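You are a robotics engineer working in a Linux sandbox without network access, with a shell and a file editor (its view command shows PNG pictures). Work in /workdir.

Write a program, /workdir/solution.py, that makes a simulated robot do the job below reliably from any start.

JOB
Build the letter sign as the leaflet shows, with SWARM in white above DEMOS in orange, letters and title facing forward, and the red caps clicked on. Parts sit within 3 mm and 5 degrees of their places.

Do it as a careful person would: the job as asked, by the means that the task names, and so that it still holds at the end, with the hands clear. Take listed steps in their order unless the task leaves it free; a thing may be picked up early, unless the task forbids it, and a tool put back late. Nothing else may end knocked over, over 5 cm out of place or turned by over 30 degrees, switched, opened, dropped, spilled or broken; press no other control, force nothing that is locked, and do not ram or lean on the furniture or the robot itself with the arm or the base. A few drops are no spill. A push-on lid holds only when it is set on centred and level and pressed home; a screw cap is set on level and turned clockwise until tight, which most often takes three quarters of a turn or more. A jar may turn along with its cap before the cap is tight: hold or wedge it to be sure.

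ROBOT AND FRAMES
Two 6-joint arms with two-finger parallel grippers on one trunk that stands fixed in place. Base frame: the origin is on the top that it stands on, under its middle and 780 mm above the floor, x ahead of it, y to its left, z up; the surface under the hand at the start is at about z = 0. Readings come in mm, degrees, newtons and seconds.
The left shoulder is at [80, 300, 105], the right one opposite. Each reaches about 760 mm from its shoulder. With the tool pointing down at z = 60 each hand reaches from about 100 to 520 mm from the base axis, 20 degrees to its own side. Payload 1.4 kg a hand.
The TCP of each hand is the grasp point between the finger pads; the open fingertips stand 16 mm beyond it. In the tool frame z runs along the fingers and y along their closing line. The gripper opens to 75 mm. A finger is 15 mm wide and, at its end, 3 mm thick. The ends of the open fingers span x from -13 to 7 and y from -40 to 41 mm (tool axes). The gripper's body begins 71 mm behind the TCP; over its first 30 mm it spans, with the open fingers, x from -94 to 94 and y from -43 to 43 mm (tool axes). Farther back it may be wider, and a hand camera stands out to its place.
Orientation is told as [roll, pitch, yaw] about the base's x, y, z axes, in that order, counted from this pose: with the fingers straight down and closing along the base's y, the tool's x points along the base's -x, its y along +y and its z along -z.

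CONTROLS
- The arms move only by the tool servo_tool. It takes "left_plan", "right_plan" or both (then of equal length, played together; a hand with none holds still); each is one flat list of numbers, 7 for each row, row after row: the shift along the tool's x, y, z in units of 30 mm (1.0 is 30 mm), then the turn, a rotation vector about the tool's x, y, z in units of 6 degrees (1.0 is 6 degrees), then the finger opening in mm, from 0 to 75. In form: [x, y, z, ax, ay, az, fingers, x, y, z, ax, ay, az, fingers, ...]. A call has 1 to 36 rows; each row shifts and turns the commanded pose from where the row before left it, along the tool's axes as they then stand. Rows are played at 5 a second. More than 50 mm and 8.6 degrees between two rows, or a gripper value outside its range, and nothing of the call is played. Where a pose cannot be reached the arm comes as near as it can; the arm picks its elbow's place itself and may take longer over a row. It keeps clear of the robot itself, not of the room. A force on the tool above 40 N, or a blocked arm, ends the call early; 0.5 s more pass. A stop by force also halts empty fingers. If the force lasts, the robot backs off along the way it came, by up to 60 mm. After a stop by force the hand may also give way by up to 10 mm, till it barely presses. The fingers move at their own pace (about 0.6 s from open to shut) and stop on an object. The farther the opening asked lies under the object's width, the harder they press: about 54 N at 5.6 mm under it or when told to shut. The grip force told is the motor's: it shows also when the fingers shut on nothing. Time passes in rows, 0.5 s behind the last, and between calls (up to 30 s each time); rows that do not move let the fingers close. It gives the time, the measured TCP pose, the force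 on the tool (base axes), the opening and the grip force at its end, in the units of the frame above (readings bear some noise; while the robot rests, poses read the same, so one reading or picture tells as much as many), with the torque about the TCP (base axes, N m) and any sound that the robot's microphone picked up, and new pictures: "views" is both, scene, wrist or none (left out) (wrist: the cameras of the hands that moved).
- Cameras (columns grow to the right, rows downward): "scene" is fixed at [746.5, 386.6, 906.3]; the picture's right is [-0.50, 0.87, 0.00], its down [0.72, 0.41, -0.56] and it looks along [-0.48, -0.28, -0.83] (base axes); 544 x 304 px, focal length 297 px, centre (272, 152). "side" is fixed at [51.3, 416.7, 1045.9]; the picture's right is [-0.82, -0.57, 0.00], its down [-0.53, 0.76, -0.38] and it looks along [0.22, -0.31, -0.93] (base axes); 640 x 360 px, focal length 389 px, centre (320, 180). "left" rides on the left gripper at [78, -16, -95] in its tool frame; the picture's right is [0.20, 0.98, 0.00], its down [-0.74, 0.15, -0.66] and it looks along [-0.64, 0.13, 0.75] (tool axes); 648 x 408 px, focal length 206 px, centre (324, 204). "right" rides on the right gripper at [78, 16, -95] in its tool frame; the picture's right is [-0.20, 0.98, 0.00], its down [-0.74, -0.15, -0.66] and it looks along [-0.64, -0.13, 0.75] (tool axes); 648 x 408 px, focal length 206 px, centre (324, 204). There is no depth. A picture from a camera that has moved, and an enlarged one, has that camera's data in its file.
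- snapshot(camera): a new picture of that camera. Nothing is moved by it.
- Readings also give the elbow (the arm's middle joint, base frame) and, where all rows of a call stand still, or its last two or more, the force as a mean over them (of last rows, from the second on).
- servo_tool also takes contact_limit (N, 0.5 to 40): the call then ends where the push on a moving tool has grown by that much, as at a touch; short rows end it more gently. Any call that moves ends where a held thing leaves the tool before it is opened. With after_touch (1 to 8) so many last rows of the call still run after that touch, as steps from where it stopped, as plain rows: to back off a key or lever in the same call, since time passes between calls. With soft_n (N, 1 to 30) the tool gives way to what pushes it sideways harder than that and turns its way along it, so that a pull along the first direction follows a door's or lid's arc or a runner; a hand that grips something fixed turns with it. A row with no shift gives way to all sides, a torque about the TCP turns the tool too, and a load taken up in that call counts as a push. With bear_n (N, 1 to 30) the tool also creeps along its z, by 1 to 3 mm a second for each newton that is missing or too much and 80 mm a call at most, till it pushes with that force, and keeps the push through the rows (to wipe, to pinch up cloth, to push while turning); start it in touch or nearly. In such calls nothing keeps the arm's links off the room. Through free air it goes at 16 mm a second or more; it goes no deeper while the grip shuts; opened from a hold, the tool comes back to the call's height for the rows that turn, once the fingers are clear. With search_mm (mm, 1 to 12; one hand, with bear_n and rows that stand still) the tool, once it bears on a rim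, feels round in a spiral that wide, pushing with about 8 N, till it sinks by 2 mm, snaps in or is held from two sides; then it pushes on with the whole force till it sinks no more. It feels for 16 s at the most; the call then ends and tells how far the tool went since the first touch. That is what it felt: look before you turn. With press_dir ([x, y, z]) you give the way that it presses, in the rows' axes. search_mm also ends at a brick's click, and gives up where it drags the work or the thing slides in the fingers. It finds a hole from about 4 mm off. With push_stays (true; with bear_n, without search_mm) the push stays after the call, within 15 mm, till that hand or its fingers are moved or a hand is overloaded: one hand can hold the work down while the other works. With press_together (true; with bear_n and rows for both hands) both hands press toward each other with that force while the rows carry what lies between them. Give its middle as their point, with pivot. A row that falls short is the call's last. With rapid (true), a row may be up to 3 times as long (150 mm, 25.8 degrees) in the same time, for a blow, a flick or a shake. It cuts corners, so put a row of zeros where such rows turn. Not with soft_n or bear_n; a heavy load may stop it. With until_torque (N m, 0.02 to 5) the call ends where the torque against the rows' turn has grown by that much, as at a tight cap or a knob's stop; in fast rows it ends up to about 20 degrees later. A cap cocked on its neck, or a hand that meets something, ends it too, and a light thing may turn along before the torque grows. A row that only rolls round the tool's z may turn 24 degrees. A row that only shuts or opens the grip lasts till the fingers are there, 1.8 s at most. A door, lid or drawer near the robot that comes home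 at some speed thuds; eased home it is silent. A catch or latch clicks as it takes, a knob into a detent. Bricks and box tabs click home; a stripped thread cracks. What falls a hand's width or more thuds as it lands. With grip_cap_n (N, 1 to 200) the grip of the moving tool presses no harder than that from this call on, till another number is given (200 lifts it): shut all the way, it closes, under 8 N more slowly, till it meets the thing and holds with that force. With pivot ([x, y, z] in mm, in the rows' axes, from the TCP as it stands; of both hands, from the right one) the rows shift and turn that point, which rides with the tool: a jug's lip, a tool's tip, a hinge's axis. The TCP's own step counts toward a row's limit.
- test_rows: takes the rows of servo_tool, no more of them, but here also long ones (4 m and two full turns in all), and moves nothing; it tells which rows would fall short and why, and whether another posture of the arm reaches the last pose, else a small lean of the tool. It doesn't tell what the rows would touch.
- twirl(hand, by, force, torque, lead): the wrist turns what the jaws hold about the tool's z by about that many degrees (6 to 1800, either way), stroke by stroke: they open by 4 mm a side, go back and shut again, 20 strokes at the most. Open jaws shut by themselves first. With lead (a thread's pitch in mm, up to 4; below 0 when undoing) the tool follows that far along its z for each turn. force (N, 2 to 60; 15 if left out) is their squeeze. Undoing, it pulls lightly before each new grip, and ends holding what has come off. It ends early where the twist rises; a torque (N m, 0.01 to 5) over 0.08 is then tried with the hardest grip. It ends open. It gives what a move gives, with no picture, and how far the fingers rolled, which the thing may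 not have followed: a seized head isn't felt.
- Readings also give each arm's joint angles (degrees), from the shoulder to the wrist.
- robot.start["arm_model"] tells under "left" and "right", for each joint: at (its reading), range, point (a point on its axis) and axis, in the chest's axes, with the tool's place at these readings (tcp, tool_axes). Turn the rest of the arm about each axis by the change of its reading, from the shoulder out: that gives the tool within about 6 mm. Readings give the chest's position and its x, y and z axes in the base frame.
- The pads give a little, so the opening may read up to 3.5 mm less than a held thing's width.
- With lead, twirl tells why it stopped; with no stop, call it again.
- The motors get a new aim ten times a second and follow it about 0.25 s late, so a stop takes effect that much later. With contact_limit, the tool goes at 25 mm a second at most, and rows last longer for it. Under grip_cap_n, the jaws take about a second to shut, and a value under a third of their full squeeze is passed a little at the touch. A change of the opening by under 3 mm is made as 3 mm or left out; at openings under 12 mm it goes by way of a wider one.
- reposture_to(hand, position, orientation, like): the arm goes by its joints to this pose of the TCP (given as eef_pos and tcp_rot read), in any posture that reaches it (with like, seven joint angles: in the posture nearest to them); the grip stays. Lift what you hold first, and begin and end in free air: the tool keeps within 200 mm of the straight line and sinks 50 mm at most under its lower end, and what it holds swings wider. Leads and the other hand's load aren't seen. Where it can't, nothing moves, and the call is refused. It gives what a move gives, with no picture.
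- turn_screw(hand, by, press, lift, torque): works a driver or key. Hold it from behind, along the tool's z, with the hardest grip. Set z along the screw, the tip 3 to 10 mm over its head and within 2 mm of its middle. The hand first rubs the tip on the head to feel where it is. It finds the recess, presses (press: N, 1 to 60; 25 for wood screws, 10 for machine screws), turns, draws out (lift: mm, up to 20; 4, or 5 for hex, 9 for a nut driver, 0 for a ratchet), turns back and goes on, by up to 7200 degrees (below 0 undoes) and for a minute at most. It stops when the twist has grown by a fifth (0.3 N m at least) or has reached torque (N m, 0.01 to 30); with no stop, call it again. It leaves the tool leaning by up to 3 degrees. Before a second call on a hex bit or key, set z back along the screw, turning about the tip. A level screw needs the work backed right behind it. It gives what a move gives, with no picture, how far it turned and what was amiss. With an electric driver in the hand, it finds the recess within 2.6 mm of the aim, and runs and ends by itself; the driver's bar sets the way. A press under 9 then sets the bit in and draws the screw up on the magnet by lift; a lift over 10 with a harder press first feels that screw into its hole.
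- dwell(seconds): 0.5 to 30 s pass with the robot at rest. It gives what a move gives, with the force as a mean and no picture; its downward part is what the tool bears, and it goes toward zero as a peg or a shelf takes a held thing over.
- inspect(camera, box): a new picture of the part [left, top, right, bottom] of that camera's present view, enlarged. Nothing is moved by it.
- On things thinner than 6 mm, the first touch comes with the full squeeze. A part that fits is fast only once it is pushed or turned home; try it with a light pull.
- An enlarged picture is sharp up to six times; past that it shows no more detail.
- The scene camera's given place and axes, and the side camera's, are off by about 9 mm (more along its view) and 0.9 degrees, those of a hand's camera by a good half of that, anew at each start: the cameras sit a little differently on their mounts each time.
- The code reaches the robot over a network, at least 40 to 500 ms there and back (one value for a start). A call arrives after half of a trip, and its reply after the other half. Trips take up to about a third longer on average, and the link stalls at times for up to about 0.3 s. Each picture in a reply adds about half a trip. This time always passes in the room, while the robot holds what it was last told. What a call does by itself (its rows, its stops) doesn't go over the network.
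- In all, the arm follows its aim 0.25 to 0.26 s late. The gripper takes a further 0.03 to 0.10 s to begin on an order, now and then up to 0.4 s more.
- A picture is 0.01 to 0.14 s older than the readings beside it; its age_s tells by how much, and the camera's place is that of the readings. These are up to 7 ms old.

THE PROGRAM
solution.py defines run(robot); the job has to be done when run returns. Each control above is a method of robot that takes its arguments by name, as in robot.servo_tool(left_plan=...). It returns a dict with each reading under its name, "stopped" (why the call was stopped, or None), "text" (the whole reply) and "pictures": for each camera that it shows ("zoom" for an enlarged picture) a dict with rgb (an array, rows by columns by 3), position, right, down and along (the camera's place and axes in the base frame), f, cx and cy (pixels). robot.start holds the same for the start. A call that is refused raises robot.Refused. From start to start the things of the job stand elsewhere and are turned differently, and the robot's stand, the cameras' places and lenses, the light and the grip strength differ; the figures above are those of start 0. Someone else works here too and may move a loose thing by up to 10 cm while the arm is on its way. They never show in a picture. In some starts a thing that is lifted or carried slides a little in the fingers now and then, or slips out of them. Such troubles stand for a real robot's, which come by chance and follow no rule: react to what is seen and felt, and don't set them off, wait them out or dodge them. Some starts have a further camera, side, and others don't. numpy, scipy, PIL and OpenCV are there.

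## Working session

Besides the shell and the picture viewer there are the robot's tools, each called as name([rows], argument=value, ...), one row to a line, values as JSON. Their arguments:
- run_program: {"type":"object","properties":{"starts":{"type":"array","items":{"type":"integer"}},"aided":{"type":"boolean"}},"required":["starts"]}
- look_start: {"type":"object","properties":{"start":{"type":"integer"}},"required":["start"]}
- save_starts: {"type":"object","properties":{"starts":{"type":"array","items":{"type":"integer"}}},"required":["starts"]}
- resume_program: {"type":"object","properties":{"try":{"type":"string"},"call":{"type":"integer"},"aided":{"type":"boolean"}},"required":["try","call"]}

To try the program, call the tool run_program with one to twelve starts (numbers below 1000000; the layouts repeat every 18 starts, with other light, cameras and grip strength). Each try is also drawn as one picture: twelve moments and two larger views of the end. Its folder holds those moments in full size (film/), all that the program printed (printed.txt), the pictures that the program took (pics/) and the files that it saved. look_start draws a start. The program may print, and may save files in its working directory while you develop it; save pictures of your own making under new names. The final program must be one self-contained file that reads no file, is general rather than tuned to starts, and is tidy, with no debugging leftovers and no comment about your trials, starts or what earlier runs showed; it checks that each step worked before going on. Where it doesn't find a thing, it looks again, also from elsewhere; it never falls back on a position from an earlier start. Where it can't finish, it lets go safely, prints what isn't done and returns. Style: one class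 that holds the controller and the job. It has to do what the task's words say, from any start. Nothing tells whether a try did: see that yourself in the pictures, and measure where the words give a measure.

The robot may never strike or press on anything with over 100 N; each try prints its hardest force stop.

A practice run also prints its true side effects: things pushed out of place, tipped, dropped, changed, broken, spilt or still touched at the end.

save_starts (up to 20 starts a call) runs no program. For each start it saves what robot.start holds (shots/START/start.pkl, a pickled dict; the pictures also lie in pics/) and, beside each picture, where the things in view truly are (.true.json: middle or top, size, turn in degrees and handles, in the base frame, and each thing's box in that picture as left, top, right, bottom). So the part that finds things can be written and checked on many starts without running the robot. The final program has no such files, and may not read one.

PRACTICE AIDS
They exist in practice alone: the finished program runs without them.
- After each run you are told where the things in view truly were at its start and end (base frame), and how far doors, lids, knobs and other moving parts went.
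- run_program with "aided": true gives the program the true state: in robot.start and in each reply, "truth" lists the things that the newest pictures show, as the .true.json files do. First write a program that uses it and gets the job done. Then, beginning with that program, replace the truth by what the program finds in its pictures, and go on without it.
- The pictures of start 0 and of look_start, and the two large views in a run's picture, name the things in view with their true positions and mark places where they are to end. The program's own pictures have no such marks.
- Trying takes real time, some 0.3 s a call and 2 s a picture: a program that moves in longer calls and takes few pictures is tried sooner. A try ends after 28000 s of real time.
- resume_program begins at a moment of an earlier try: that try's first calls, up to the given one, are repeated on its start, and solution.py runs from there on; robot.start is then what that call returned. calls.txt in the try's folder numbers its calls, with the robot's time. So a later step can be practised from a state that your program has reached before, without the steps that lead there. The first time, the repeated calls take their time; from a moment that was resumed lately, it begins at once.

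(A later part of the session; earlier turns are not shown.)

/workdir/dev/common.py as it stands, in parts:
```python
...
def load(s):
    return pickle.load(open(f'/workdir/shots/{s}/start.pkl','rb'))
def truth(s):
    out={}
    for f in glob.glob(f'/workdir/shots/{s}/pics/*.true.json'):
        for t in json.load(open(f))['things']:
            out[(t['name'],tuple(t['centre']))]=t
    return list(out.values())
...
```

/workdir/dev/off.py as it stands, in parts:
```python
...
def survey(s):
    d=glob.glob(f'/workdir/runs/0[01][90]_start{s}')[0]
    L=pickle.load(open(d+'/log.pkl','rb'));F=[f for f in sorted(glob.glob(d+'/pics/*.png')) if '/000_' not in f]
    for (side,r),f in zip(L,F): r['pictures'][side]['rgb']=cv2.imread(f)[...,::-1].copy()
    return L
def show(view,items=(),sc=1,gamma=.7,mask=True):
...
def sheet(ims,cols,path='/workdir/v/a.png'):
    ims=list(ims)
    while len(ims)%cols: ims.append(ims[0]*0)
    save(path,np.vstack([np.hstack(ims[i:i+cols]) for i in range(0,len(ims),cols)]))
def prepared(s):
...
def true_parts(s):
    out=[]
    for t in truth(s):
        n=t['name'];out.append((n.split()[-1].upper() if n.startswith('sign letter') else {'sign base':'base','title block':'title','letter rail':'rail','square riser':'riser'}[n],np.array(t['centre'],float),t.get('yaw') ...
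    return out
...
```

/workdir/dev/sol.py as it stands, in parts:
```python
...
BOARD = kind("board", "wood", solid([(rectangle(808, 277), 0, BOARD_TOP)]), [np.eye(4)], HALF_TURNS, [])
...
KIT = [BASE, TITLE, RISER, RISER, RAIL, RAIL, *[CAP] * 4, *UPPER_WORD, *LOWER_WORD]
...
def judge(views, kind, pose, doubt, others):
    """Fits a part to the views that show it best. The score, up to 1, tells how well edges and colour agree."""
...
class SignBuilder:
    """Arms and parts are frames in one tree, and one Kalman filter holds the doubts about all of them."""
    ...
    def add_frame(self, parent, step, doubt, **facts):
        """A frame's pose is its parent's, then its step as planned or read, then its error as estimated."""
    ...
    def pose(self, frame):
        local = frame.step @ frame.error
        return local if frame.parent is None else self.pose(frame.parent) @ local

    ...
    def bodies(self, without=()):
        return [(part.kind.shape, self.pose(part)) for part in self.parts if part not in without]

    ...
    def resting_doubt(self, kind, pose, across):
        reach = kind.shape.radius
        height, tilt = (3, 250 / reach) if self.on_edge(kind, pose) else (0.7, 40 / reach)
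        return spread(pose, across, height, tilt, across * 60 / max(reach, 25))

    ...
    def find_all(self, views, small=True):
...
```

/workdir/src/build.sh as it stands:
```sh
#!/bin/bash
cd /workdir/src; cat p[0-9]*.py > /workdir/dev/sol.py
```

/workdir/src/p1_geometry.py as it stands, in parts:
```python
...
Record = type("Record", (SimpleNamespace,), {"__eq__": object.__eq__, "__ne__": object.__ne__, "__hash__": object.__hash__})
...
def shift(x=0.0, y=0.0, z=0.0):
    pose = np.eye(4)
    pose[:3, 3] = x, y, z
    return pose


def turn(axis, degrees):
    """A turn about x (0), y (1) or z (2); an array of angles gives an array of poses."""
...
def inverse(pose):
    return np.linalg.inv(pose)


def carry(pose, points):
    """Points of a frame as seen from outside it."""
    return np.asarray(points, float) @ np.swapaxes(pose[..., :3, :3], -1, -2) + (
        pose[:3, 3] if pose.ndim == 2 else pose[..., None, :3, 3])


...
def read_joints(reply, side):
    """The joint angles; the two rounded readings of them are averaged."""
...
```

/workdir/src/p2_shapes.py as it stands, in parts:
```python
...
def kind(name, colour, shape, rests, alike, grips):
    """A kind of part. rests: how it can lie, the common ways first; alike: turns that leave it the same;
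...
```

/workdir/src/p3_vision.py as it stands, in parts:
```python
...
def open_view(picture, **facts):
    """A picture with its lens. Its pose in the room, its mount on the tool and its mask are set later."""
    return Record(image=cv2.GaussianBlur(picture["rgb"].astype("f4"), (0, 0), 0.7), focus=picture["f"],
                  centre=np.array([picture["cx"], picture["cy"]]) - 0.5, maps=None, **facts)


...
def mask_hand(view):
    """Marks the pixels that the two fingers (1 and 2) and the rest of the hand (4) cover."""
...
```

```bash
cd /workdir; cat src/p5_state.py src/p6_find.py
```

```text
# ---------------------------------------------------------------- the robot and its job

def doubts(mm, degrees):
    return np.diag(np.r_[np.broadcast_to(mm, 3), np.broadcast_to(degrees, 3) * DEGREE] ** 2)


JOINT_OFFSETS = (0.5, 0.6, 0.6, 2.5, 1.2, 2.5)
WANDER = doubts(0.6, 0.17)
PICTURE_FLOOR = doubts(0.15, 0.2)


class SignBuilder:
    """Arms and parts are frames in one tree, and one Kalman filter holds the doubts about all of them."""

    def __init__(self, robot):
        self.robot, self.reply = robot, robot.start
        self.frames, self.doubt = [], np.zeros((0, 0))
        self.arms = {side: self.add_arm(side) for side in SIDES}
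        self.parts, self.board = [], None

    # ------------------------------------------------------------ what is known

    def add_frame(self, parent, step, doubt, **facts):
        """A frame's pose is its parent's, then its step as planned or read, then its error as estimated."""
        count = len(self.doubt)
        frame = Record(parent=parent, step=step, error=np.eye(4), slot=slice(count, count + 6), **facts)
        self.doubt = np.pad(self.doubt, (0, 6))
        self.doubt[frame.slot, frame.slot] = doubt
        self.frames.append(frame)
        return frame

    def add_arm(self, side):
        links = [self.add_frame(None, shift(*SHOULDER[side]), doubts(6, 0.5))]
        for axis, offset in zip(JOINT_AXES, JOINT_OFFSETS):
            links.append(self.add_frame(links[-1], None, doubts(0.3, 0.1 + offset * np.eye(3)[axis])))
        flange = self.add_frame(links[-1], LINKS[-1], doubts(1, 0.5))
        arm = Record(side=side, links=links[1:], flange=flange, tool=self.add_frame(flange, np.eye(4), WANDER),
                     aim=read_tool(self.reply, side), joints=np.zeros(6), opening=75, mount=None, gains=1, holds=None)
        self.set_joints(arm, read_joints(self.reply, side))
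        return arm

    def set_joints(self, arm, joints):
        """Takes a reading in. What was seen of the tool's wander fades with the way that the arm went."""
        for link, before, axis, angle in zip(arm.links, (np.eye(4), *LINKS), JOINT_AXES, joints):
            link.step = before @ turn(axis, angle)
        kept, slot = np.exp(-np.linalg.norm(joints - arm.joints) / 30), arm.tool.slot
        arm.joints, arm.tool.error = joints, from_twist(to_twist(arm.tool.error) * kept)
        self.doubt[slot] *= kept
        self.doubt[:, slot] *= kept
        self.doubt[slot, slot] += (1 - kept ** 2) * WANDER

    def pose(self, frame):
        local = frame.step @ frame.error
        return local if frame.parent is None else self.pose(frame.parent) @ local

    def lever(self, frame):
        """How the errors of all frames turn into a twist of this one."""
        lever, below = np.zeros((6, len(self.doubt))), np.eye(4)
        while frame is not None:
            lever[:, frame.slot] = adjoint(inverse(below))
            below, frame = frame.step @ frame.error @ below, frame.parent
        return lever

    def correct(self, change):
        for frame in self.frames:
            frame.error = frame.error @ from_twist(change[frame.slot])

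    def settle(self, part, parent, pose, doubt):
        """Lets a part ride on another frame from now on, at this pose in the room."""
        part.parent, part.error = parent, np.eye(4)
        part.step = pose if parent is None else inverse(self.pose(parent)) @ pose
        self.doubt[part.slot] = self.doubt[:, part.slot] = 0
        self.doubt[part.slot, part.slot] = doubt

    def bodies(self, without=()):
        return [(part.kind.shape, self.pose(part)) for part in self.parts if part not in without]

    def measure(self, view, part, slack):
        """Fits one part to a view; None if the view shows too little of it. slack: more doubt about the tool."""
        tool, pose = view.arm.tool, self.pose(part)
        seen = sight(view, part.kind.shape, pose, self.bodies([part, self.board]))
        if seen is None:
            return None
        onto = adjoint(inverse(pose) @ self.pose(tool))
        lever, floor = self.lever(part) - onto @ self.lever(tool), PICTURE_FLOOR + onto @ slack @ onto.T
        found = fit([seen], pose, lever @ self.doubt @ lever.T + floor)
        soften = inverse(np.eye(6) + found.information @ floor)
        return Record(part=part, lever=lever, twist=found.twist, support=found.support[0].mean(), points=len(seen[1]),
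                      information=soften @ found.information, pull=soften @ found.pull, weight=1.0)

    def fuse(self, measures):
        """Learns from the measures that agree with each other."""
        if not measures:
            return
        levers, informations = (np.array([getattr(m, name) for m in measures]) for name in ("lever", "information"))
        twists, pulls = np.array([m.twist for m in measures]), np.array([m.pull for m in measures])
        weights = trust = ramp(np.array([m.support for m in measures]), 0.25, 0.5)
        for patience in (400, 100, 30, 15, 15):
            information = np.vstack(levers).T @ np.vstack(informations * weights[:, None, None] @ levers)
            doubt = np.linalg.solve(np.eye(len(self.doubt)) + self.doubt @ information, self.doubt)
            change = doubt @ np.vstack(levers).T @ (pulls * weights[:, None]).ravel()
            left = twists - levers @ change
            weights = trust / (1 + np.einsum("mi,mij,mj->m", left, informations, left) / patience) ** 2
        self.correct(change)
        self.doubt = (doubt + doubt.T) / 2
        for measure, weight in zip(measures, weights):
            measure.weight = weight

    def study(self, view, parts):
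        """Learns from one view, and sets its pose."""
        self.revisit(view)
        measures = [m for m in (self.measure(view, part, np.zeros((6, 6))) for part in parts) if m]
        self.fuse(measures)
        self.revisit(view)
        return measures

    def calibrate(self, views, rounds):
        """Learns from many views at once. Each round starts from the last one's poses, but doubts them anew."""
        start = self.doubt.copy()
        for _ in range(rounds):
            self.doubt, measures = 0.85 * self.doubt + 0.15 * start, []
            for view in views:
                self.revisit(view)
                for part in self.parts:
                    measures.append(self.measure(view, part, WANDER))
                    if measures[-1]:
                        measures[-1].lever[:, view.arm.tool.slot] = 0
            self.doubt = start.copy()
            self.fuse([m for m in measures if m])
            self.last = [m for m in measures if m]

    def revisit(self, view):
        """Sets the arm's frames back to the moment of a view."""
        self.set_joints(view.arm, view.joints)
        view.pose = self.pose(view.arm.tool) @ view.mount

    def align_views(self, views):
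        """Calibrates the arms roughly, so that the blue and the wood lie in the same places in all views."""
        prior, total = inverse(self.doubt), np.zeros(len(self.doubt))
        for blur in (3, 3, 2, 2, 1.2, 1.2, 0.8, 0.8):
            levers, information, pull = [], prior.copy(), -prior @ total
            for view in views:
                self.revisit(view)
                levers.append(adjoint(self.pose(view.arm.tool)) @ self.lever(view.arm.tool))
            levers = np.vstack(levers)
            for colour, height in (("blue", BOARD_TOP + 11), ("wood", BOARD_TOP)):
                points = ground_grid(7) + [0, 0, height]
                values, weights, slopes = [], [], []
                for view in views:
                    value, weight = ground_map(view, points, colour)
                    shown = cv2.GaussianBlur((weight > 0).astype("f4"), None, blur)
                    value = cv2.GaussianBlur(value * (weight > 0), None, blur) / (shown + 1e-6)
                    rays = points - view.pose[:3, 3]
                    slope = np.dstack([*np.gradient(value, 7), 0 * value])
                    slope[..., 2] = -(slope * rays).sum(2) / rays[..., 2]
                    values.append(value.ravel())
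                    weights.append((weight * ramp(shown, 0.7, 0.95)).ravel())
                    slopes.append(np.dstack([slope, np.cross(points, slope)]).reshape(-1, 6))
                values, weights, slopes = np.array(values), np.array(weights), np.array(slopes)
                gaps = values - (values * weights).sum(0) / (weights.sum(0) + 1e-6)
                weights = weights / (1 + (gaps / 0.25) ** 2)
                gaps = values - (values * weights).sum(0) / (weights.sum(0) + 1e-6)
                weighted = slopes * weights[..., None]
                shared = np.hstack(weighted) / np.sqrt(weights.sum(0) + 1e-6)[:, None]
                own = block_diag(*np.swapaxes(weighted, 1, 2) @ slopes)
                information += levers.T @ (own - shared.T @ shared) @ levers
                pull += levers.T @ np.einsum("vgi,vg->vi", weighted, gaps).ravel()
            change = np.linalg.solve(information, pull)
            self.correct(change)
            total += change
        self.doubt = inverse(information)
        for view in views:
            self.revisit(view)

    # ------------------------------------------------------------ finding the parts

    def ground(self, places):
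        """The height of the board or the table at these places."""
        if self.board is None:
            return np.full(np.shape(places)[:-1], BOARD_TOP)
        local = carry(inverse(self.pose(self.board)), np.asarray(places)[..., :2] @ np.eye(2, 3))
        return BOARD_TOP * (abs(local[..., :2]) < BOARD.shape.size[:2] / 2).all(-1)

    def on_edge(self, kind, pose):
        """Whether a part lies partly on the board and partly beside it."""
        corners = carry(pose, kind.shape.middle + lattice(*[[-1, 1]] * 3) * (kind.shape.size / 2 + 3))
        return kind not in (RAIL, BOARD) and np.ptp(self.ground(corners)) > 0

    def resting_doubt(self, kind, pose, across):
        reach = kind.shape.radius
        height, tilt = (3, 250 / reach) if self.on_edge(kind, pose) else (0.7, 40 / reach)
        return spread(pose, across, height, tilt, across * 60 / max(reach, 25))

    def lay_down(self, part, pose, across):
        """Takes a part as lying loose here: exactly flat if it nearly is, away from the board's edge."""
        kind, doubt = part.kind, self.resting_doubt(part.kind, pose, across)
        middle = carry(pose, kind.shape.middle)
        for rest in kind.rests[:3]:
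            level = pose @ inverse(rest)
            if tilt_of(level) < 3 and not self.on_edge(kind, pose):
                pose = shift(*middle[:2], 0 if kind is BOARD else self.ground(middle)) @ turn(2, yaw_of(level)) @ rest
                doubt = spread(pose, across, 0.1, 4 / kind.shape.radius, across * 60 / max(kind.shape.radius, 25))
                break
        self.settle(part, None, pose, doubt)

    def crowded(self, points, margin=0):
        """Which points lie in a known part's box."""
        return np.any([(abs(carry(inverse(pose), points) - shape.middle) < shape.size / 2 + margin).all(-1)
                       for shape, pose in self.bodies([self.board])] + [np.zeros(points.shape[:-1], bool)], 0)

    def candidates(self, kind, tiles, rests, count):
        """The likeliest poses of a kind of part, from a coarse search. tiles: (place, its views)."""
        step = min(15, np.degrees(6 / np.linalg.norm(kind.shape.size[:2] / 2)))
        poses = np.concatenate([turn(2, np.arange(0, 360 / (1 if i else len(kind.alike)), step)) @ rest
                                for i, rest in enumerate(kind.rests[:rests])])
        found, kept = [], []
        for place, views in tiles:
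            there = shift(*place, 0 if kind is BOARD else self.ground(place)) @ poses
            scores = sum(worth * votes(view, kind, there) for view, worth in views)
            scores /= sum(worth for _, worth in views) + 0.3
            found += [(scores[i].max(), shift(*TILE_PLACES[scores[i].argmax()]) @ there[i])
                      for i in np.argsort(-scores.max(1))[:3]]
        for _, pose in sorted(found, key=lambda entry: -entry[0]):
            marks = carry(pose @ np.array(kind.alike), kind.shape.middle + np.diag(kind.shape.size) / 2)
            if (all(abs(marks - other).max((1, 2)).min() > 12 for other, _ in kept)
                    and self.crowded(carry(pose, kind.shape.core[:50])).mean() < 0.15):
                kept.append((marks[0], pose))
            if len(kept) == count:
                break
        return [pose for _, pose in kept]

    def seek(self, views, wanted, places, rests, least):
        """Finds what it can of the wanted parts, which are of one colour, in the tiles at these places."""
        big, others, tiles = wanted[0].shape.radius > 100, self.bodies([self.board]), []
        probes = places[:, None] @ np.eye(2, 3) + lattice([-10, 0, 10], [-10, 0, 10], [12, 20, 36])
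        coloured = mean_map(views, probes, wanted[0].colour) * ~self.crowded(probes, 3)
        for place in places[(coloured.max(1) > 0.5) | (wanted[0] is BOARD)]:
            tiles.append((place, best_views(views, np.r_[place, 25] + lattice(*[[-20, 20]] * 3), 7 if big else 4)))
        tiles = [tile for tile in tiles if tile[1]]
        finds = [judge(views, kind, pose, self.resting_doubt(kind, pose, 3), others)
                 for kind in {kind.name: kind for kind in wanted}.values()
                 for pose in self.candidates(kind, tiles, rests, 3 + 2 * wanted.count(kind) + 2 * rests)]
        self.finds = finds
        wanted = list(wanted)
        for find in sorted(finds, key=lambda find: -find.score):
            free = find.kind is BOARD or self.crowded(carry(find.pose, find.kind.shape.core[:50])).mean() < 0.1
            if find.score > least and find.kind in wanted and free:
                wanted.remove(find.kind)
                self.parts.append(self.add_frame(None, find.pose, 0, kind=find.kind, score=find.score))
                self.lay_down(self.parts[-1], find.pose, 2)

    def missing(self, colour):
        wanted = [kind for kind in KIT if kind.colour == colour]
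        for part in self.parts:
            if part.kind in wanted:
                wanted.remove(part.kind)
        return wanted

    def find_all(self, views, small=True):
        self.align_views(views)
        places = lattice(np.arange(120, 510, TILE), np.arange(-450, 660, TILE))
        self.seek(views, [RAIL] * 2, places, 1, 0.2)
        doubt = self.doubt.copy()
        self.calibrate(views, 1)
        self.doubt = doubt
        for view in views:
            self.revisit(view)
        middle = np.mean([self.pose(rail)[:2, 3] for rail in self.parts], 0)
        self.seek(views, [BOARD], places[(abs(places - middle + [85, 0]) < [50, 80]).all(1)], 1, 0.1)
        self.board = self.parts[-1]
        self.seek(views, [BASE], places[(abs(places - middle + [140, 0]) < [150, 170]).all(1)], 1, 0.1)
        self.calibrate(views, 2)
        for view in views:
            view.found = self.study(view, self.parts)
        if not small: return
        local = carry(inverse(self.pose(self.board)), places @ np.eye(2, 3))
        places = places[(abs(local[:, 0]) < 490) & (places[:, 0] < self.pose(self.board)[0, 3] + 150)]
        for rests, least, where in ((1, 0.5, places[self.ground(places) > 0]), (3, 0.4, places)):
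            for colour in ("orange", "red", "white", "grey"):
                if self.missing(colour):
                    self.seek(views, self.missing(colour), where, rests, least)
            self.calibrate(views, 1)
            for view in views:
                view.found = self.study(view, [p for p in self.parts if p.kind.shape.radius > 100])
```

```bash
cd /workdir; cat dev/off.py dev/t6.py dev/par.sh dev/e6.py dev/e7.py dev/v1.py
```

```text
import glob,pickle,json,time,sys
from sol import *
import sol
cv2.setNumThreads(1)
from common import truth,save,load
np.set_printoptions(precision=2,suppress=True,linewidth=170)
def survey(s):
    d=glob.glob(f'/workdir/runs/0[01][90]_start{s}')[0]
    L=pickle.load(open(d+'/log.pkl','rb'));F=[f for f in sorted(glob.glob(d+'/pics/*.png')) if '/000_' not in f]
    for (side,r),f in zip(L,F): r['pictures'][side]['rgb']=cv2.imread(f)[...,::-1].copy()
    return L
def show(view,items=(),sc=1,gamma=.7,mask=True):
    im=(255*(view.image.clip(0,255)/255.)**gamma).astype('u1')
    if mask:
        e=cv2.morphologyEx((view.mask>0).astype('u1'),cv2.MORPH_GRADIENT,np.ones((2,2)))>0;im[e]=(255,0,255)
    im=cv2.resize(im,None,fx=sc,fy=sc,interpolation=cv2.INTER_CUBIC)
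    for it in items:
        s=sight(view,*it,[o for o in items if o is not it],1000)
        if s:
            for p in (pixels(view,carry(inverse(view.pose)@it[1],s[1]))+.5)*sc-.5: cv2.circle(im,(int(p[0]*8),int(p[1]*8)),5,(0,255,0),-1,cv2.LINE_AA,3)
    return im
def sheet(ims,cols,path='/workdir/v/a.png'):
    ims=list(ims)
    while len(ims)%cols: ims.append(ims[0]*0)
    save(path,np.vstack([np.hstack(ims[i:i+cols]) for i in range(0,len(ims),cols)]))
def prepared(s):
    L=survey(s);B=SignBuilder(Record(start=load(s)));V=[]
    for side,arm in B.arms.items():
        W=[open_view(r['pictures'][k],opening=r[k+'_opening'],arm=arm,joints=read_joints(r,k),mount=inverse(read_tool(r,k))@camera_pose(r['pictures'][k])) for k,r in L if k==side]
        arm.mount=find_mount(W)
        for v in W: v.mount=arm.mount;mask_hand(v)
        arm.gains=white_balance(W)
        for v in W: v.image*=arm.gains;B.revisit(v)
        V+=W
    return B,V
def true_parts(s):
    out=[]
    for t in truth(s):
        n=t['name'];out.append((n.split()[-1].upper() if n.startswith('sign letter') else {'sign base':'base','title block':'title','letter rail':'rail','square riser':'riser'}[n],np.array(t['centre'],float),t.get('yaw'),t.get('tilt',0)))
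    return out
def compare(B,s,T=None):
    T=T or true_parts(s);P=[p for p in B.parts if p is not B.board]
    C=np.array([carry(B.pose(p),[0,0,{'base':22,'rail':8,'title':14,'riser':49,'cap':10}.get(p.kind.name,26)]) for p in P]);N=[p.kind.name.split()[-1] for p in P]
    X=np.eye(4)
    for lim in (25,8,4):
        pr=[(c,t[1]) for c,n in zip(C,N) for t in T if t[0]==n and np.linalg.norm(carry(X,c)-t[1])<lim]
        a,b=map(np.array,zip(*pr));u,v=a-a.mean(0),b-b.mean(0);th=np.degrees(np.arctan2((u[:,0]*v[:,1]-u[:,1]*v[:,0]).sum(),(u*v)[:,:2].sum()))
        X=shift(*b.mean(0)[:2])@turn(2,th)@shift(*-a.mean(0)[:2])
    C=carry(X,C);bad=[];errs=[];used=set();sc=[]
    for t in T:
        d=np.linalg.norm(C-t[1],axis=1);i=d.argmin();p=P[i];po=X@B.pose(p)
        if d[i]>12: bad.append(f'MISS {t[0]}@{t[1][:2].round()}');continue
        used.add(i);m=360/len(p.kind.alike);dy=(yaw_of(po)-t[2]+m/2)%m-m/2;sc.append(p.score)
        if N[i]!=t[0]: bad.append(f'{t[0]}->{N[i]}({p.score:.2f})')
        elif abs(dy)>4 and t[3]<40 or d[i]>3 or abs(tilt_of(po)-t[3])>5: bad.append(f'{t[0]} d{d[i]:.1f} yaw{dy:.0f} tilt{tilt_of(po):.0f}/{t[3]}({p.score:.2f})')
        else: errs.append(d[i])
    bad+=[f'FALSE {N[i]}@{C[i].round()}({P[i].score:.2f})' for i in range(len(P)) if i not in used and N[i]!='cap']
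    caps=' '.join(f'{p.score:.2f}'+('' if tilt_of(B.pose(p))<20 else f'/{tilt_of(B.pose(p)):.0f}') for p in P if p.kind is CAP)
    return f'err {np.mean(errs):.1f} max {np.max(errs):.1f} low {min(sc):.2f} caps {caps} '+'; '.join(bad)
from off import *
for s in map(int,sys.argv[1:]):
    B,V=prepared(s);t=time.time();B.find_all(V)
    print(s,f'{time.time()-t:.0f}s',compare(B,s),flush=True)
    for v in V: B.revisit(v)
    sheet([show(v,B.bodies(),mask=False)[:290] for v in V],4,f'/workdir/v/s{s}.png')
#!/bin/bash
export OMP_NUM_THREADS=1 OPENBLAS_NUM_THREADS=1
cd /workdir/src; ./build.sh; cd ../dev
python3 $1 0 1 2 3 4 5 6 7 8 > /tmp/a.txt 2>&1 & python3 $1 9 10 11 12 13 14 15 16 17 > /tmp/b.txt 2>&1; wait; cat /tmp/a.txt /tmp/b.txt

import pickle
SURVEY = {"left": [[70,15,-10,-10,-26,107],[51,-20,33,-16,-33,94],[14,18,-18,-9,28,112],[-43,-9,11,-11,7,56],[-73,-15,31,-11,43,-93],[-41,24,-27,-15,-10,-110],[-21,10,-8,-11,-10,-111],[46,-7,-2,-9,-4,-81]],
 "right": [[-35,-20,15,-10,15,76],[-5,5,-4,-11,18,109],[33,10,-10,-15,17,107],[59,18,-18,-8,1,104],[84,12,-2,-10,-35,100],[63,-6,20,-20,-31,109],[53,7,-10,-9,-2,-35],[20,-2,-2,-11,-1,26]]}
PARK={"left":np.array([50.,-10,0,-40,0,0]),"right":np.array([-50.,-10,0,-40,0,0])}
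def slim(r): return {k:(v if k!='pictures' else {c:{a:b for a,b in p.items() if a!='rgb'} for c,p in v.items()}) for k,v in r.items()}
def run(robot):
    aim={s:read_tool(robot.start,s) for s in SIDES};log=[]
    def play(s,poses,**kw):
        rows=[]
        for p in poses:
            t=to_twist(inverse(aim[s])@p);aim[s]=p;rows.append([*(t[:3]/30),*(t[3:]/DEGREE/6),75])
        while rows:
            r=robot.servo_tool(**{s+'_plan':[float(x) for x in np.ravel(rows[:36])]},**(kw if len(rows)<=36 else {}));rows=rows[36:]
            if r['stopped'] or 'out of reach' in r['text'] or 'would meet' in r['text']: print(s,r['text'][:200])
        return r
    def way(s,q):
        a=backward(s,aim[s])
        for n in range(1,200):
            T=forward(s,a+(q-a)*np.linspace(0,1,n+1)[:,None]);t=np.array([to_twist(inverse(x)@y) for x,y in zip(T,T[1:])])
            if np.linalg.norm(t[:,:3],axis=1).max()<48 and np.linalg.norm(t[:,3:],axis=1).max()<8.4*DEGREE: return list(T[1:])
    for s in SIDES:
        q=backward(s,aim[s]);q[1]-=20;play(s,way(s,q));play(s,way(s,PARK[s]))
    for s in SIDES:
        for q in SURVEY[s]:
            w=way(s,np.array(q,float));r=play(s,w+w[-1:]*2,views='wrist');log.append((s,slim(r)))
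        play(s,way(s,PARK[s]))
    pickle.dump(log,open('log.pkl','wb'))

np.set_printoptions(precision=2,suppress=True,linewidth=150)
def run(robot):
    aim={s:read_tool(robot.start,s) for s in SIDES}
    def rows_of(s,poses):
        rows=[];a=aim[s]
        for p in poses:
            t=to_twist(inverse(a)@p);a=p;rows.append([*(t[:3]/30),*(t[3:]/DEGREE/6),75])
        return rows
    def note(r):
        if r['stopped']: print('STOP',r['stopped'],r['right_joint angles'],r['right_eef_pos'],r['right_force'],r['text'][-300:]);robot.snapshot(camera='side');robot.snapshot(camera='scene');robot.snapshot(camera='right')
        for l in r['text'].split('\n'):
            if 'reach' in l or 'meet' in l or 'short' in l: print('   ',l[:330])
    def play(s,poses,**kw):
        rows=rows_of(s,poses);aim[s]=poses[-1]
        while rows:
            r=robot.servo_tool(**{s+'_plan':[float(x) for x in np.ravel(rows[:36])]},**(kw if len(rows)<=36 else {}));rows=rows[36:];note(r)
        return r
    def way(s,q):
        a=backward(s,aim[s])
        for n in range(1,200):
            T=forward(s,a+(q-a)*np.linspace(0,1,n+1)[:,None]);t=np.array([to_twist(inverse(x)@y) for x,y in zip(T,T[1:])])
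            if np.linalg.norm(t[:,:3],axis=1).max()<48 and np.linalg.norm(t[:,3:],axis=1).max()<8.4*DEGREE: return list(T[1:])
    band=np.array([.3,.75,.6,.6,.48,.34])
    def dither(s,tag):
        q=backward(s,aim[s]);r=play(s,[forward(s,q+band*a*(-1)**i) for i,a in enumerate(np.linspace(1.8,.6,8)) for _ in range(2)]+[aim[s]]*2)
        print(tag,read_joints(r,s)-q)
    def sync(s,q):
        T=forward(s,q);t0=robot.dwell(seconds=.5)['time']
        r=robot.reposture_to(hand=s,position=[float(x) for x in T[:3,3]],orientation=[float(x) for x in Rotation.from_matrix((T@DOWN)[:3,:3]).as_euler('xyz',degrees=True)],like=[float(x) for x in last[s+'_joint angles']])
        aim[s]=T;print('sync',r['time']-t0,read_joints(r,s)-q,r['stopped'],r['text'][:100].split('\n')[0])
    s='right'
    q=backward(s,aim[s]);q[1]-=20;play(s,way(s,q));dither(s,'first')
    for p in ([-50,-10,0,-40,0,0],[-35,-10,0,-40,0,0],[-35,-25,15,-30,0,0],[-60,-25,15,-30,0,0]):
        t=robot.test_rows(right_plan=[float(x) for x in np.ravel(rows_of(s,way(s,np.array(p,float))))]);print(p,t['text'][:300])
    last=play(s,way(s,np.array([-50.,-10,0,-40,0,0])));dither(s,'park')
import sys;sys.path.insert(0,'/workdir/src')
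from p1_geometry import *
np.set_printoptions(precision=0,suppress=True,linewidth=150)
rng=np.random.default_rng(0)
M={'left':from_twist(np.r_[78,-16.1,-94.4,np.radians([-34.35,-28,74.7])]),'right':from_twist(np.r_[78,16.1,-95.8,np.radians([-29.5,-36.3,96.8])])}
gx,gy=np.meshgrid(np.arange(140,490,35),np.arange(-430,620,35));G=np.c_[gx.ravel(),gy.ravel(),0*gx.ravel()+25]
W=np.where(G[:,0]<190,.4,1)*np.where((G[:,1]<-350)|(G[:,1]>530),.5,1)
body=np.array([[0,40,16],[0,-40,16],[-94,60,-52],[-94,-60,-52],[10,60,-52],[10,-60,-52],[95,20,-85],[95,-20,-85.]])
C={}
for s in SIDES:
    q=rng.uniform([-100,-45,-55,-70,-60,-112],[100,45,60,-8,60,112],(400000,6));T=forward(s,q);B=carry(T,body);cam=T@M[s]
    sg=1 if s=='left' else -1
    ok=(B[...,2]>np.maximum(150,(B[...,0]-400)*1.73)).all(1)&(B[...,0]>110).all(1)&(cam[:,2,3]<330)&(T[:,1,3]*sg>-40)&(np.hypot(T[:,0,3]-60,T[:,1,3]-300*sg)>210)&(np.hypot(cam[:,0,3]-60,cam[:,1,3]-300*sg)>180)&(T[:,2,2]<-.6)
    q=q[ok][:12000];cam=cam[ok][:12000];P=carry(inverse(cam),G);u=P[...,0]/P[...,2]*206;v=P[...,1]/P[...,2]*206
    vis=(P[...,2]>0)&(abs(u)<295)&(v>-180)&(v<np.where(abs(u)<110,-15,(abs(u)-110)*.7-15))&(v<70)
    d=cam[:,None,:3,3]-G;dist=np.linalg.norm(d,axis=2);el=np.degrees(np.arcsin(d[...,2]/dist));az=np.arctan2(d[...,1],d[...,0])
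    val=vis*np.clip(206/np.sqrt(P[...,2].clip(1)*dist),0,.95)**2*np.clip((el-22)/15,0,1)*np.clip((95-el)/25,0,1)
    C[s]=(q,np.stack([val*np.maximum(np.cos(az-a),0)**2 for a in np.arange(6)*np.pi/3],-1).astype('f4'));print(s,ok.sum())
def score(A): return ((A/(A+.5)).sum(-1)**.7*W).sum(-1)
N=8;sel={s:[] for s in SIDES};acc=np.zeros((len(G),6),'f4')
for rep in range(3):
    for i in range(N):
        for s in SIDES:
            if rep: acc-=C[s][1][sel[s][i]];acc=acc.clip(0)
            k=int(score(acc+C[s][1]).argmax());acc+=C[s][1][k]
            if rep: sel[s][i]=k
            else: sel[s].append(k)
    print(score(acc))
for s in SIDES:
    q=C[s][0][sel[s]];q=q[np.argsort(q[:,0])]
    for a in q: print(s,a,forward(s,a)[:3,3],(forward(s,a)@M[s])[:3,3],(forward(s,a)@M[s])[:3,:3]@[0,-35,94])
print((acc.sum(1)*10).reshape(gx.shape).T[:,::2])
```

View /workdir/start0/pics/000_side.png

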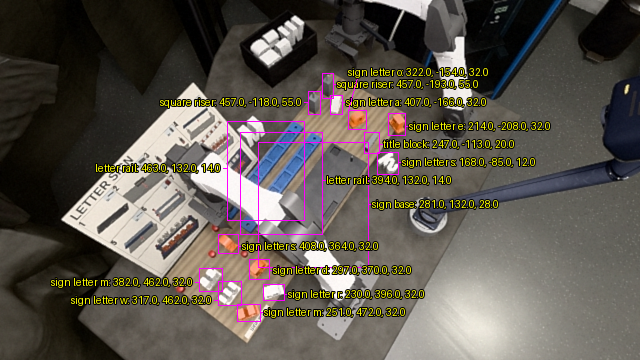

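```bash
cd /workdir/dev; time ./par.sh t6.py
```

```text
0 36s err 0.7 max 1.2 low 0.40 caps 0.63 0.61 0.52 0.51 title d0.9 yaw-180 tilt0/0(0.50); MISS S@[168. -85.]; MISS E@[ 214. -208.]
1 38s err 0.8 max 1.4 low 0.36 caps 0.51 0.50 0.49 0.49 MISS title@[208. -53.]; MISS S@[291. -97.]; MISS W@[317. 512.]; MISS M@[396. 503.]; MISS O@[ 373. -139.]; MISS S@[382. 427.]
2 35s err 0.7 max 2.1 low 0.38 caps 0.63 0.57 0.55 MISS R@[225. 315.]; MISS M@[382. 412.]; MISS D@[328. 315.]; MISS M@[231. 378.]; MISS S@[421. 332.]
3 34s err 0.9 max 1.5 low 0.40 caps 0.65 0.62 0.53 0.52 MISS S@[ 254. -193.]; MISS O@[ 401. -245.]; S->O(0.40)
4 33s err 0.7 max 1.1 low 0.38 caps 0.64 0.62 0.59 0.42/180 title d1.1 yaw180 tilt0/0(0.63)
5 27s err 0.6 max 1.1 low 0.42 caps 0.71 0.70 0.65 title d0.5 yaw180 tilt1/0(0.58)
6 35s err 0.4 max 0.9 low 0.39 caps 0.73 0.72 0.67 0.41/178 title d0.8 yaw-180 tilt1/0(0.63); MISS S@[ 312. -263.]; E d1.8 yaw-179 tilt12/12(0.42)
7 31s err 0.8 max 1.3 low 0.43 caps 0.73 0.68 0.56 0.55 MISS S@[ 367. -159.]; MISS S@[382. 327.]
8 25s err 0.8 max 1.5 low 0.40 caps 0.69 0.63 0.60 title d0.9 yaw-180 tilt0/0(0.61)
9 32s err 1.0 max 2.1 low 0.36 caps 0.68 0.68 0.59 title d1.4 yaw180 tilt0/0(0.58); MISS S@[ 262. -247.]
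10 34s err 0.6 max 0.8 low 0.41 caps 0.60 0.57 0.50 0.53 title d0.5 yaw-180 tilt0/0(0.69); MISS S@[ 330. -246.]; MISS M@[382. 312.]; MISS E@[ 201. -341.]; MISS M@[298. 311.]; MISS S@[406. 247.]; FALSE M@[ 352. -413.   31.](0.58)
11 37s err 0.7 max 1.6 low 0.41 caps 0.67 0.59 0.56 MISS title@[ 142. -260.]; MISS riser@[ 407. -293.]; MISS S@[ 280. -241.]; MISS A@[ 332. -218.]; MISS O@[ 342. -299.]
12 32s err 0.3 max 0.9 low 0.39 caps 0.59 0.57 0.43 MISS W@[317. 312.]; MISS R@[167. 302.]; MISS M@[387. 238.]; MISS M@[252. 312.]; MISS S@[277. 210.]
13 31s err 0.6 max 1.2 low 0.41 caps 0.63 0.62 0.60 title d0.7 yaw-180 tilt0/0(0.57); MISS M@[292. 306.]; MISS S@[380. 245.]
14 31s err 0.6 max 1.3 low 0.40 caps 0.63 0.60 0.52 0.52 title d0.8 yaw-180 tilt0/0(0.62); MISS R@[254. 347.]; MISS M@[376. 389.]
15 33s err 0.6 max 0.9 low 0.37 caps 0.59 0.56 0.56 0.54 title d0.8 yaw-180 tilt1/0(0.64); MISS S@[ 320. -282.]; MISS O@[ 317. -348.]; MISS S@[382. 227.]
16 29s err 0.5 max 0.9 low 0.43 caps 0.63 0.62 0.61 0.57 
17 36s err 0.9 max 1.3 low 0.40 caps 0.51 0.47 0.47 title d1.3 yaw180 tilt1/0(0.51); MISS rail@[463.  32.]; MISS S@[ 338. -216.]; MISS A@[ 433. -177.]; MISS S@[382. 277.]; FALSE rail@[463.  90.  14.](0.34)
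real	5m11.868s
user	9m39.614s
sys	0m2.778s
```

```bash
cd /workdir/dev; cat common.py; df -h /workdir /tmp | cat; cat >> off.py <<'EOF'
def register(B,s,T=None):
    T=T or true_parts(s);P=[p for p in B.parts if p is not B.board]
    C=np.array([carry(B.pose(p),[0,0,{'base':22,'rail':8,'title':14,'riser':49,'cap':10}.get(p.kind.name,26)]) for p in P]);N=[p.kind.name.split()[-1] for p in P]
    X=np.eye(4)
    for lim in (25,8,4):
        pr=[(c,t[1]) for c,n in zip(C,N) for t in T if t[0]==n and np.linalg.norm(carry(X,c)-t[1])<lim]
        a,b=map(np.array,zip(*pr));u,v=a-a.mean(0),b-b.mean(0);th=np.degrees(np.arctan2((u[:,0]*v[:,1]-u[:,1]*v[:,0]).sum(),(u*v)[:,:2].sum()))
        X=shift(*b.mean(0)[:2])@turn(2,th)@shift(*-a.mean(0)[:2])
    return X
KINDS={k.name:k for k in KIT+[BOARD]}
def dump(B,V,path):
    fr=[(B.frames.index(f.parent) if f.parent is not None else None,f.step,f.error,getattr(f,'kind',None) and f.kind.name,getattr(f,'score',0)) for f in B.frames]
    pickle.dump((fr,B.doubt,[(v.pose,v.mount) for v in V],{s:(a.mount,a.gains) for s,a in B.arms.items()}),open(path,'wb'))
def restore(s,path):
    fr,doubt,vp,arms=pickle.load(open(path,'rb'));L=survey(s);B=SignBuilder(Record(start=load(s)));V=[]
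    for i,(par,step,err,kn,sc) in enumerate(fr):
        if i>=len(B.frames):
            B.parts.append(B.add_frame(None,step,0,kind=KINDS[kn],score=sc))
            if kn=='board': B.board=B.parts[-1]
        B.frames[i].step,B.frames[i].error=step,err
    B.doubt=doubt
    for side,arm in B.arms.items():
        arm.mount,arm.gains=arms[side]
        for k,r in L:
            if k==side:
                v=open_view(r['pictures'][k],opening=r[k+'_opening'],arm=arm,joints=read_joints(r,k),mount=arm.mount);mask_hand(v);v.image*=arm.gains;v.pose=vp[len(V)][0];V.append(v)
    return B,V
EOF
cat > t8.py <<'EOF'
from off import *
for s in map(int,sys.argv[1:]):
    B,V=prepared(s);t=time.time();B.find_all(V,False);dump(B,V,f'/tmp/big{s}.pkl');print(s,time.time()-t,flush=True)
EOF
./par.sh t8.py | tr '\n' ' '; python3 -c "
from common import *
for t in truth(0): print(t)
" | cut -c1-250 | head -20
```

```text
import pickle, json, glob, numpy as np, cv2
def load(s):
    return pickle.load(open(f'/workdir/shots/{s}/start.pkl','rb'))
def truth(s):
    out={}
    for f in glob.glob(f'/workdir/shots/{s}/pics/*.true.json'):
        for t in json.load(open(f))['things']:
            out[(t['name'],tuple(t['centre']))]=t
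    return list(out.values())
def save(p,rgb): cv2.imwrite(p,np.ascontiguousarray(rgb[...,::-1]))
def pic(path):
    path=path[:-4] if path.endswith('.png') else path
    p=json.load(open(path+'.json'))
    for k in('position','right','down','along'): p[k]=np.array(p[k],float)
    p['rgb']=cv2.imread(path+'.png')[...,::-1].copy(); return p
def rectify(p,o,u,v,w,h,res):
    a,b=np.meshgrid(np.arange(0,w,res),np.arange(0,h,res))
    X=np.array(o)+a[...,None]*np.array(u)+b[...,None]*np.array(v)-p['position']
    z=X@p['along']
    return cv2.remap(p['rgb'],(p['cx']-.5+p['f']*(X@p['right'])/z).astype('f4'),(p['cy']-.5+p['f']*(X@p['down'])/z).astype('f4'),cv2.INTER_CUBIC)
Filesystem      Size  Used Avail Use% Mounted on
/dev/vda        252G  2.6G   79G   4% /
/dev/vda        252G  2.6G   79G   4% /
0 9.443085432052612 1 9.054385662078857 2 9.156194686889648 3 9.217937231063843 4 9.382094621658325 5 8.99214506149292 6 8.279699087142944 7 7.942935466766357 8 8.154309749603271 9 8.567099809646606 10 8.673001289367676 11 8.497942209243774 12 9.085947513580322 13 9.220548629760742 14 9.452463388442993 15 8.144134521484375 16 9.373272180557251 17 8.416755437850952 {'name': 'sign base', 'centre': [281.0, 132.0, 28.0], 'size': [360.0, 125.0, 44.0], 'yaw': -90.0, 'tilt': 0, 'foot_top_z': [6.0, 50.0], 'box': [46, 0, 376, 66]}
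{'name': 'title block', 'centre': [247.0, -113.0, 20.0], 'size': [58.0, 14.0, 28.0], 'yaw': -90.0, 'tilt': 0, 'foot_top_z': [6.0, 34.0]}
{'name': 'letter rail', 'centre': [394.0, 132.0, 14.0], 'size': [350.0, 38.0, 16.0], 'yaw': -90.0, 'tilt': 0, 'foot_top_z': [6.0, 22.0], 'box': [0, 42, 343, 152]}
{'name': 'letter rail', 'centre': [463.0, 132.0, 14.0], 'size': [350.0, 38.0, 16.0], 'yaw': -90.0, 'tilt': 0, 'foot_top_z': [6.0, 22.0], 'box': [0, 124, 328, 207]}
{'name': 'square riser', 'centre': [457.0, -118.0, 55.0], 'size': [24.0, 24.0, 98.0], 'yaw': -90.0, 'tilt': 0, 'foot_top_z': [6.0, 104.0]}
{'name': 'square riser', 'centre': [457.0, -193.0, 55.0], 'size': [24.0, 24.0, 98.0], 'yaw': -90.0, 'tilt': 0, 'foot_top_z': [6.0, 104.0]}
{'name': 'sign letter s', 'centre': [168.0, -85.0, 12.0], 'size': [50.0, 24.0, 52.0], 'yaw': -111.0, 'tilt': 91, 'foot_top_z': [-1.0, 24.0]}
{'name': 'sign letter w', 'centre': [317.0, 462.0, 32.0], 'size': [50.0, 24.0, 52.0], 'yaw': -90.0, 'tilt': 0, 'foot_top_z': [6.0, 58.0], 'box': [510, 38, 648, 99]}
{'name': 'sign letter a', 'centre': [407.0, -166.0, 32.0], 'size': [50.0, 24.0, 52.0], 'yaw': -72.0, 'tilt': 0, 'foot_top_z': [6.0, 58.0]}
{'name': 'sign letter r', 'centre': [230.0, 396.0, 32.0], 'size': [50.0, 24.0, 52.0], 'yaw': -128.0, 'tilt': 0, 'foot_top_z': [6.0, 58.0]}
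{'name': 'sign letter m', 'centre': [382.0, 462.0, 32.0], 'size': [50.0, 24.0, 52.0], 'yaw': -90.0, 'tilt': 0, 'foot_top_z': [6.0, 58.0], 'box': [463, 125, 566, 181]}
{'name': 'sign letter d', 'centre': [297.0, 370.0, 32.0], 'size': [50.0, 24.0, 52.0], 'yaw': -94.0, 'tilt': 0, 'foot_top_z': [6.0, 58.0], 'box': [416, 0, 538, 35]}
{'name': 'sign letter e', 'centre': [214.0, -208.0, 32.0], 'size': [50.0, 24.0, 52.0], 'yaw': -26.0, 'tilt': 0, 'foot_top_z': [6.0, 58.0]}
{'name': 'sign letter m', 'centre': [251.0, 472.0, 32.0], 'size': [50.0, 24.0, 52.0], 'yaw': 56.0, 'tilt': 0, 'foot_top_z': [6.0, 58.0]}
{'name': 'sign letter o', 'centre': [322.0, -154.0, 32.0], 'size': [50.0, 24.0, 52.0], 'yaw': -113.0, 'tilt': 0, 'foot_top_z': [6.0, 58.0]}
{'name': 'sign letter s', 'centre': [408.0, 364.0, 32.0], 'size': [50.0, 24.0, 52.0], 'yaw': -4.0, 'tilt': 0, 'foot_top_z': [6.0, 58.0], 'box': [369, 123, 423, 189]}
```

```bash
cd /workdir/dev; cat > t9.py <<'EOF'
from off import *
def true_poses(B,s):
    X=inverse(register(B,s));out=[]
    for n,c,yaw,tilt in true_parts(s):
        if n in('base','rail') or tilt>3: continue
        h={'title':14,'riser':49}.get(n,26)
        out.append((n,X@shift(*c[:2],c[2]-h)@turn(2,yaw)))
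    return out
if __name__=='__main__':
  for s in map(int,sys.argv[1:]):
    B,V=restore(s,f'/tmp/big{s}.pkl');TP=true_poses(B,s);yc=B.pose(B.board)[1,3]
    items=[]
    for n,p in TP:
        if n in 'SM': col='white' if (n=='S')==(p[1,3]<yc) and n=='S' else None
        if n=='S': k=KINDS['white S' if p[1,3]<yc else 'orange S']
        elif n=='M': k=max((KINDS['white M'],KINDS['orange M']),key=lambda k:judge(V,k,p,B.resting_doubt(k,p,3),[]).score)
        else: k=[k for k in KIT if k.name.split()[-1]==n][0]
        items.append((k,p))
    line=[]
    for k,p in items:
        o=B.bodies([B.board]);a=judge(V,k,p,B.resting_doubt(k,p,3),o)
        b=judge(V,k,p,B.resting_doubt(k,p,3),o+[(x.shape,y) for x,y in items if y is not p])
        line.append(f'{k.name[0]}{k.name.split()[-1]} {a.score:.2f}/{b.score:.2f}')
    print(s,' '.join(line),flush=True)
    if s in (2,12): sheet([show(v,B.bodies()+[(k.shape,p) for k,p in items],mask=False)[:290] for v in V[:8]],2,f'/workdir/v/s{s}.png')
EOF
./par.sh t9.py
```

```text
0 ttitle 0.46/0.46 rriser 0.52/0.52 rriser 0.37/0.41 wW 0.51/0.52 wA 0.39/0.39 wR 0.42/0.52 wM 0.50/0.50 oD 0.51/0.50 oE 0.37/0.37 oM 0.44/0.52 oO 0.40/0.40 oS 0.46/0.46
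1 rriser 0.47/0.46 rriser 0.48/0.53 wS 0.34/0.34 wW 0.39/0.39 wA 0.40/0.41 wR 0.41/0.41 wM 0.34/0.34 oD 0.46/0.46 oE 0.41/0.41 oM 0.44/0.48 oO 0.43/0.43 oS 0.33/0.33
2 ttitle 0.53/0.53 rriser 0.55/0.56 rriser 0.51/0.54 wS 0.45/0.45 wW 0.47/0.47 wA 0.50/0.51 wR 0.31/0.33 wM 0.40/0.40 oD 0.42/0.42 oE 0.53/0.53 oM 0.30/0.32 oO 0.49/0.49 oS 0.37/0.37
3 ttitle 0.65/0.65 rriser 0.47/0.47 rriser 0.39/0.43 wS 0.38/0.38 wW 0.37/0.38 wA 0.45/0.45 wR 0.40/0.39 wM 0.37/0.34 oD 0.41/0.38 oE 0.40/0.43 oM 0.42/0.42 oO 0.36/0.39 oS 0.32/0.33
4 ttitle 0.64/0.66 rriser 0.59/0.63 rriser 0.55/0.54 wS 0.45/0.45 wW 0.44/0.48 wA 0.52/0.52 wR 0.45/0.44 wM 0.42/0.43 oD 0.53/0.53 oE 0.51/0.52 oM 0.51/0.51 oO 0.51/0.52 oS 0.45/0.45
5 ttitle 0.58/0.58 rriser 0.57/0.62 rriser 0.56/0.61 wS 0.41/0.41 wW 0.49/0.50 wA 0.55/0.55 wR 0.48/0.48 wM 0.52/0.52 oE 0.57/0.57 oM 0.60/0.61 oO 0.50/0.50 oS 0.50/0.50
6 ttitle 0.69/0.69 rriser 0.59/0.59 rriser 0.49/0.52 wS 0.39/0.39 wW 0.49/0.49 wA 0.45/0.46 wR 0.57/0.58 wM 0.48/0.48 oD 0.55/0.55 oM 0.54/0.54 oO 0.48/0.48 oS 0.51/0.51
7 ttitle 0.57/0.64 rriser 0.56/0.57 rriser 0.55/0.56 wS 0.38/0.38 wW 0.39/0.38 wA 0.53/0.53 wR 0.52/0.53 wM 0.45/0.47 oD 0.45/0.45 oE 0.55/0.55 oM 0.44/0.44 oO 0.50/0.51 oS 0.39/0.42
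8 ttitle 0.61/0.60 rriser 0.54/0.58 rriser 0.52/0.56 wS 0.47/0.48 wW 0.53/0.53 wA 0.46/0.51 wR 0.59/0.59 wM 0.49/0.51 oD 0.56/0.56 oE 0.60/0.60 oM 0.48/0.48 oO 0.59/0.59 oS 0.48/0.48
9 ttitle 0.58/0.58 rriser 0.51/0.51 rriser 0.46/0.47 wS 0.31/0.31 wW 0.60/0.61 wA 0.60/0.60 wR 0.47/0.48 wM 0.52/0.52 oD 0.54/0.55 oE 0.43/0.43 oM 0.59/0.59 oO 0.48/0.48 oS 0.43/0.43
10 ttitle 0.67/0.67 rriser 0.54/0.54 rriser 0.48/0.53 wS 0.42/0.42 wW 0.48/0.52 wA 0.47/0.49 wR 0.50/0.51 wM 0.46/0.46 oD 0.48/0.52 oM 0.37/0.35 oO 0.46/0.46 oS 0.34/0.34
11 rriser 0.52/0.52 rriser 0.43/0.43 wS 0.40/0.40 wW 0.47/0.47 wA 0.41/0.41 wR 0.47/0.49 wM 0.41/0.41 oD 0.48/0.48 oE 0.46/0.46 oM 0.41/0.42 oO 0.40/0.40 oS 0.41/0.41
12 ttitle 0.68/0.68 rriser 0.49/0.53 rriser 0.44/0.47 wS 0.47/0.47 wW 0.31/0.31 wA 0.51/0.54 wM 0.40/0.41 oD 0.42/0.46 oE 0.55/0.55 oM 0.36/0.43 oO 0.49/0.49 oS 0.32/0.34
13 ttitle 0.54/0.54 rriser 0.52/0.52 rriser 0.50/0.54 wS 0.42/0.42 wW 0.52/0.52 wA 0.50/0.50 wR 0.54/0.54 wM 0.40/0.41 oD 0.47/0.47 oE 0.48/0.48 oM 0.40/0.40 oS 0.38/0.43
14 ttitle 0.61/0.62 rriser 0.55/0.57 rriser 0.51/0.55 wS 0.44/0.44 wW 0.39/0.40 wA 0.55/0.55 wR 0.39/0.40 wM 0.38/0.39 oD 0.42/0.43 oE 0.54/0.54 oM 0.37/0.40 oO 0.51/0.52 oS 0.40/0.40
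15 ttitle 0.52/0.52 rriser 0.33/0.33 rriser 0.33/0.35 wS 0.31/0.31 wW 0.41/0.41 wA 0.32/0.32 wR 0.49/0.49 wM 0.45/0.46 oD 0.46/0.46 oE 0.40/0.41 oM 0.43/0.46 oO 0.34/0.36 oS 0.34/0.34
16 ttitle 0.55/0.55 rriser 0.62/0.62 rriser 0.59/0.59 wS 0.46/0.46 wW 0.48/0.50 wA 0.50/0.50 wR 0.52/0.52 wM 0.42/0.44 oD 0.56/0.56 oE 0.48/0.48 oM 0.53/0.58 oO 0.52/0.52 oS 0.42/0.42
17 ttitle 0.59/0.63 rriser 0.48/0.48 rriser 0.43/0.47 wS 0.34/0.34 wW 0.39/0.38 wA 0.37/0.37 wR 0.45/0.45 wM 0.33/0.33 oD 0.48/0.48 oE 0.48/0.48 oO 0.45/0.45 oS 0.37/0.37
```

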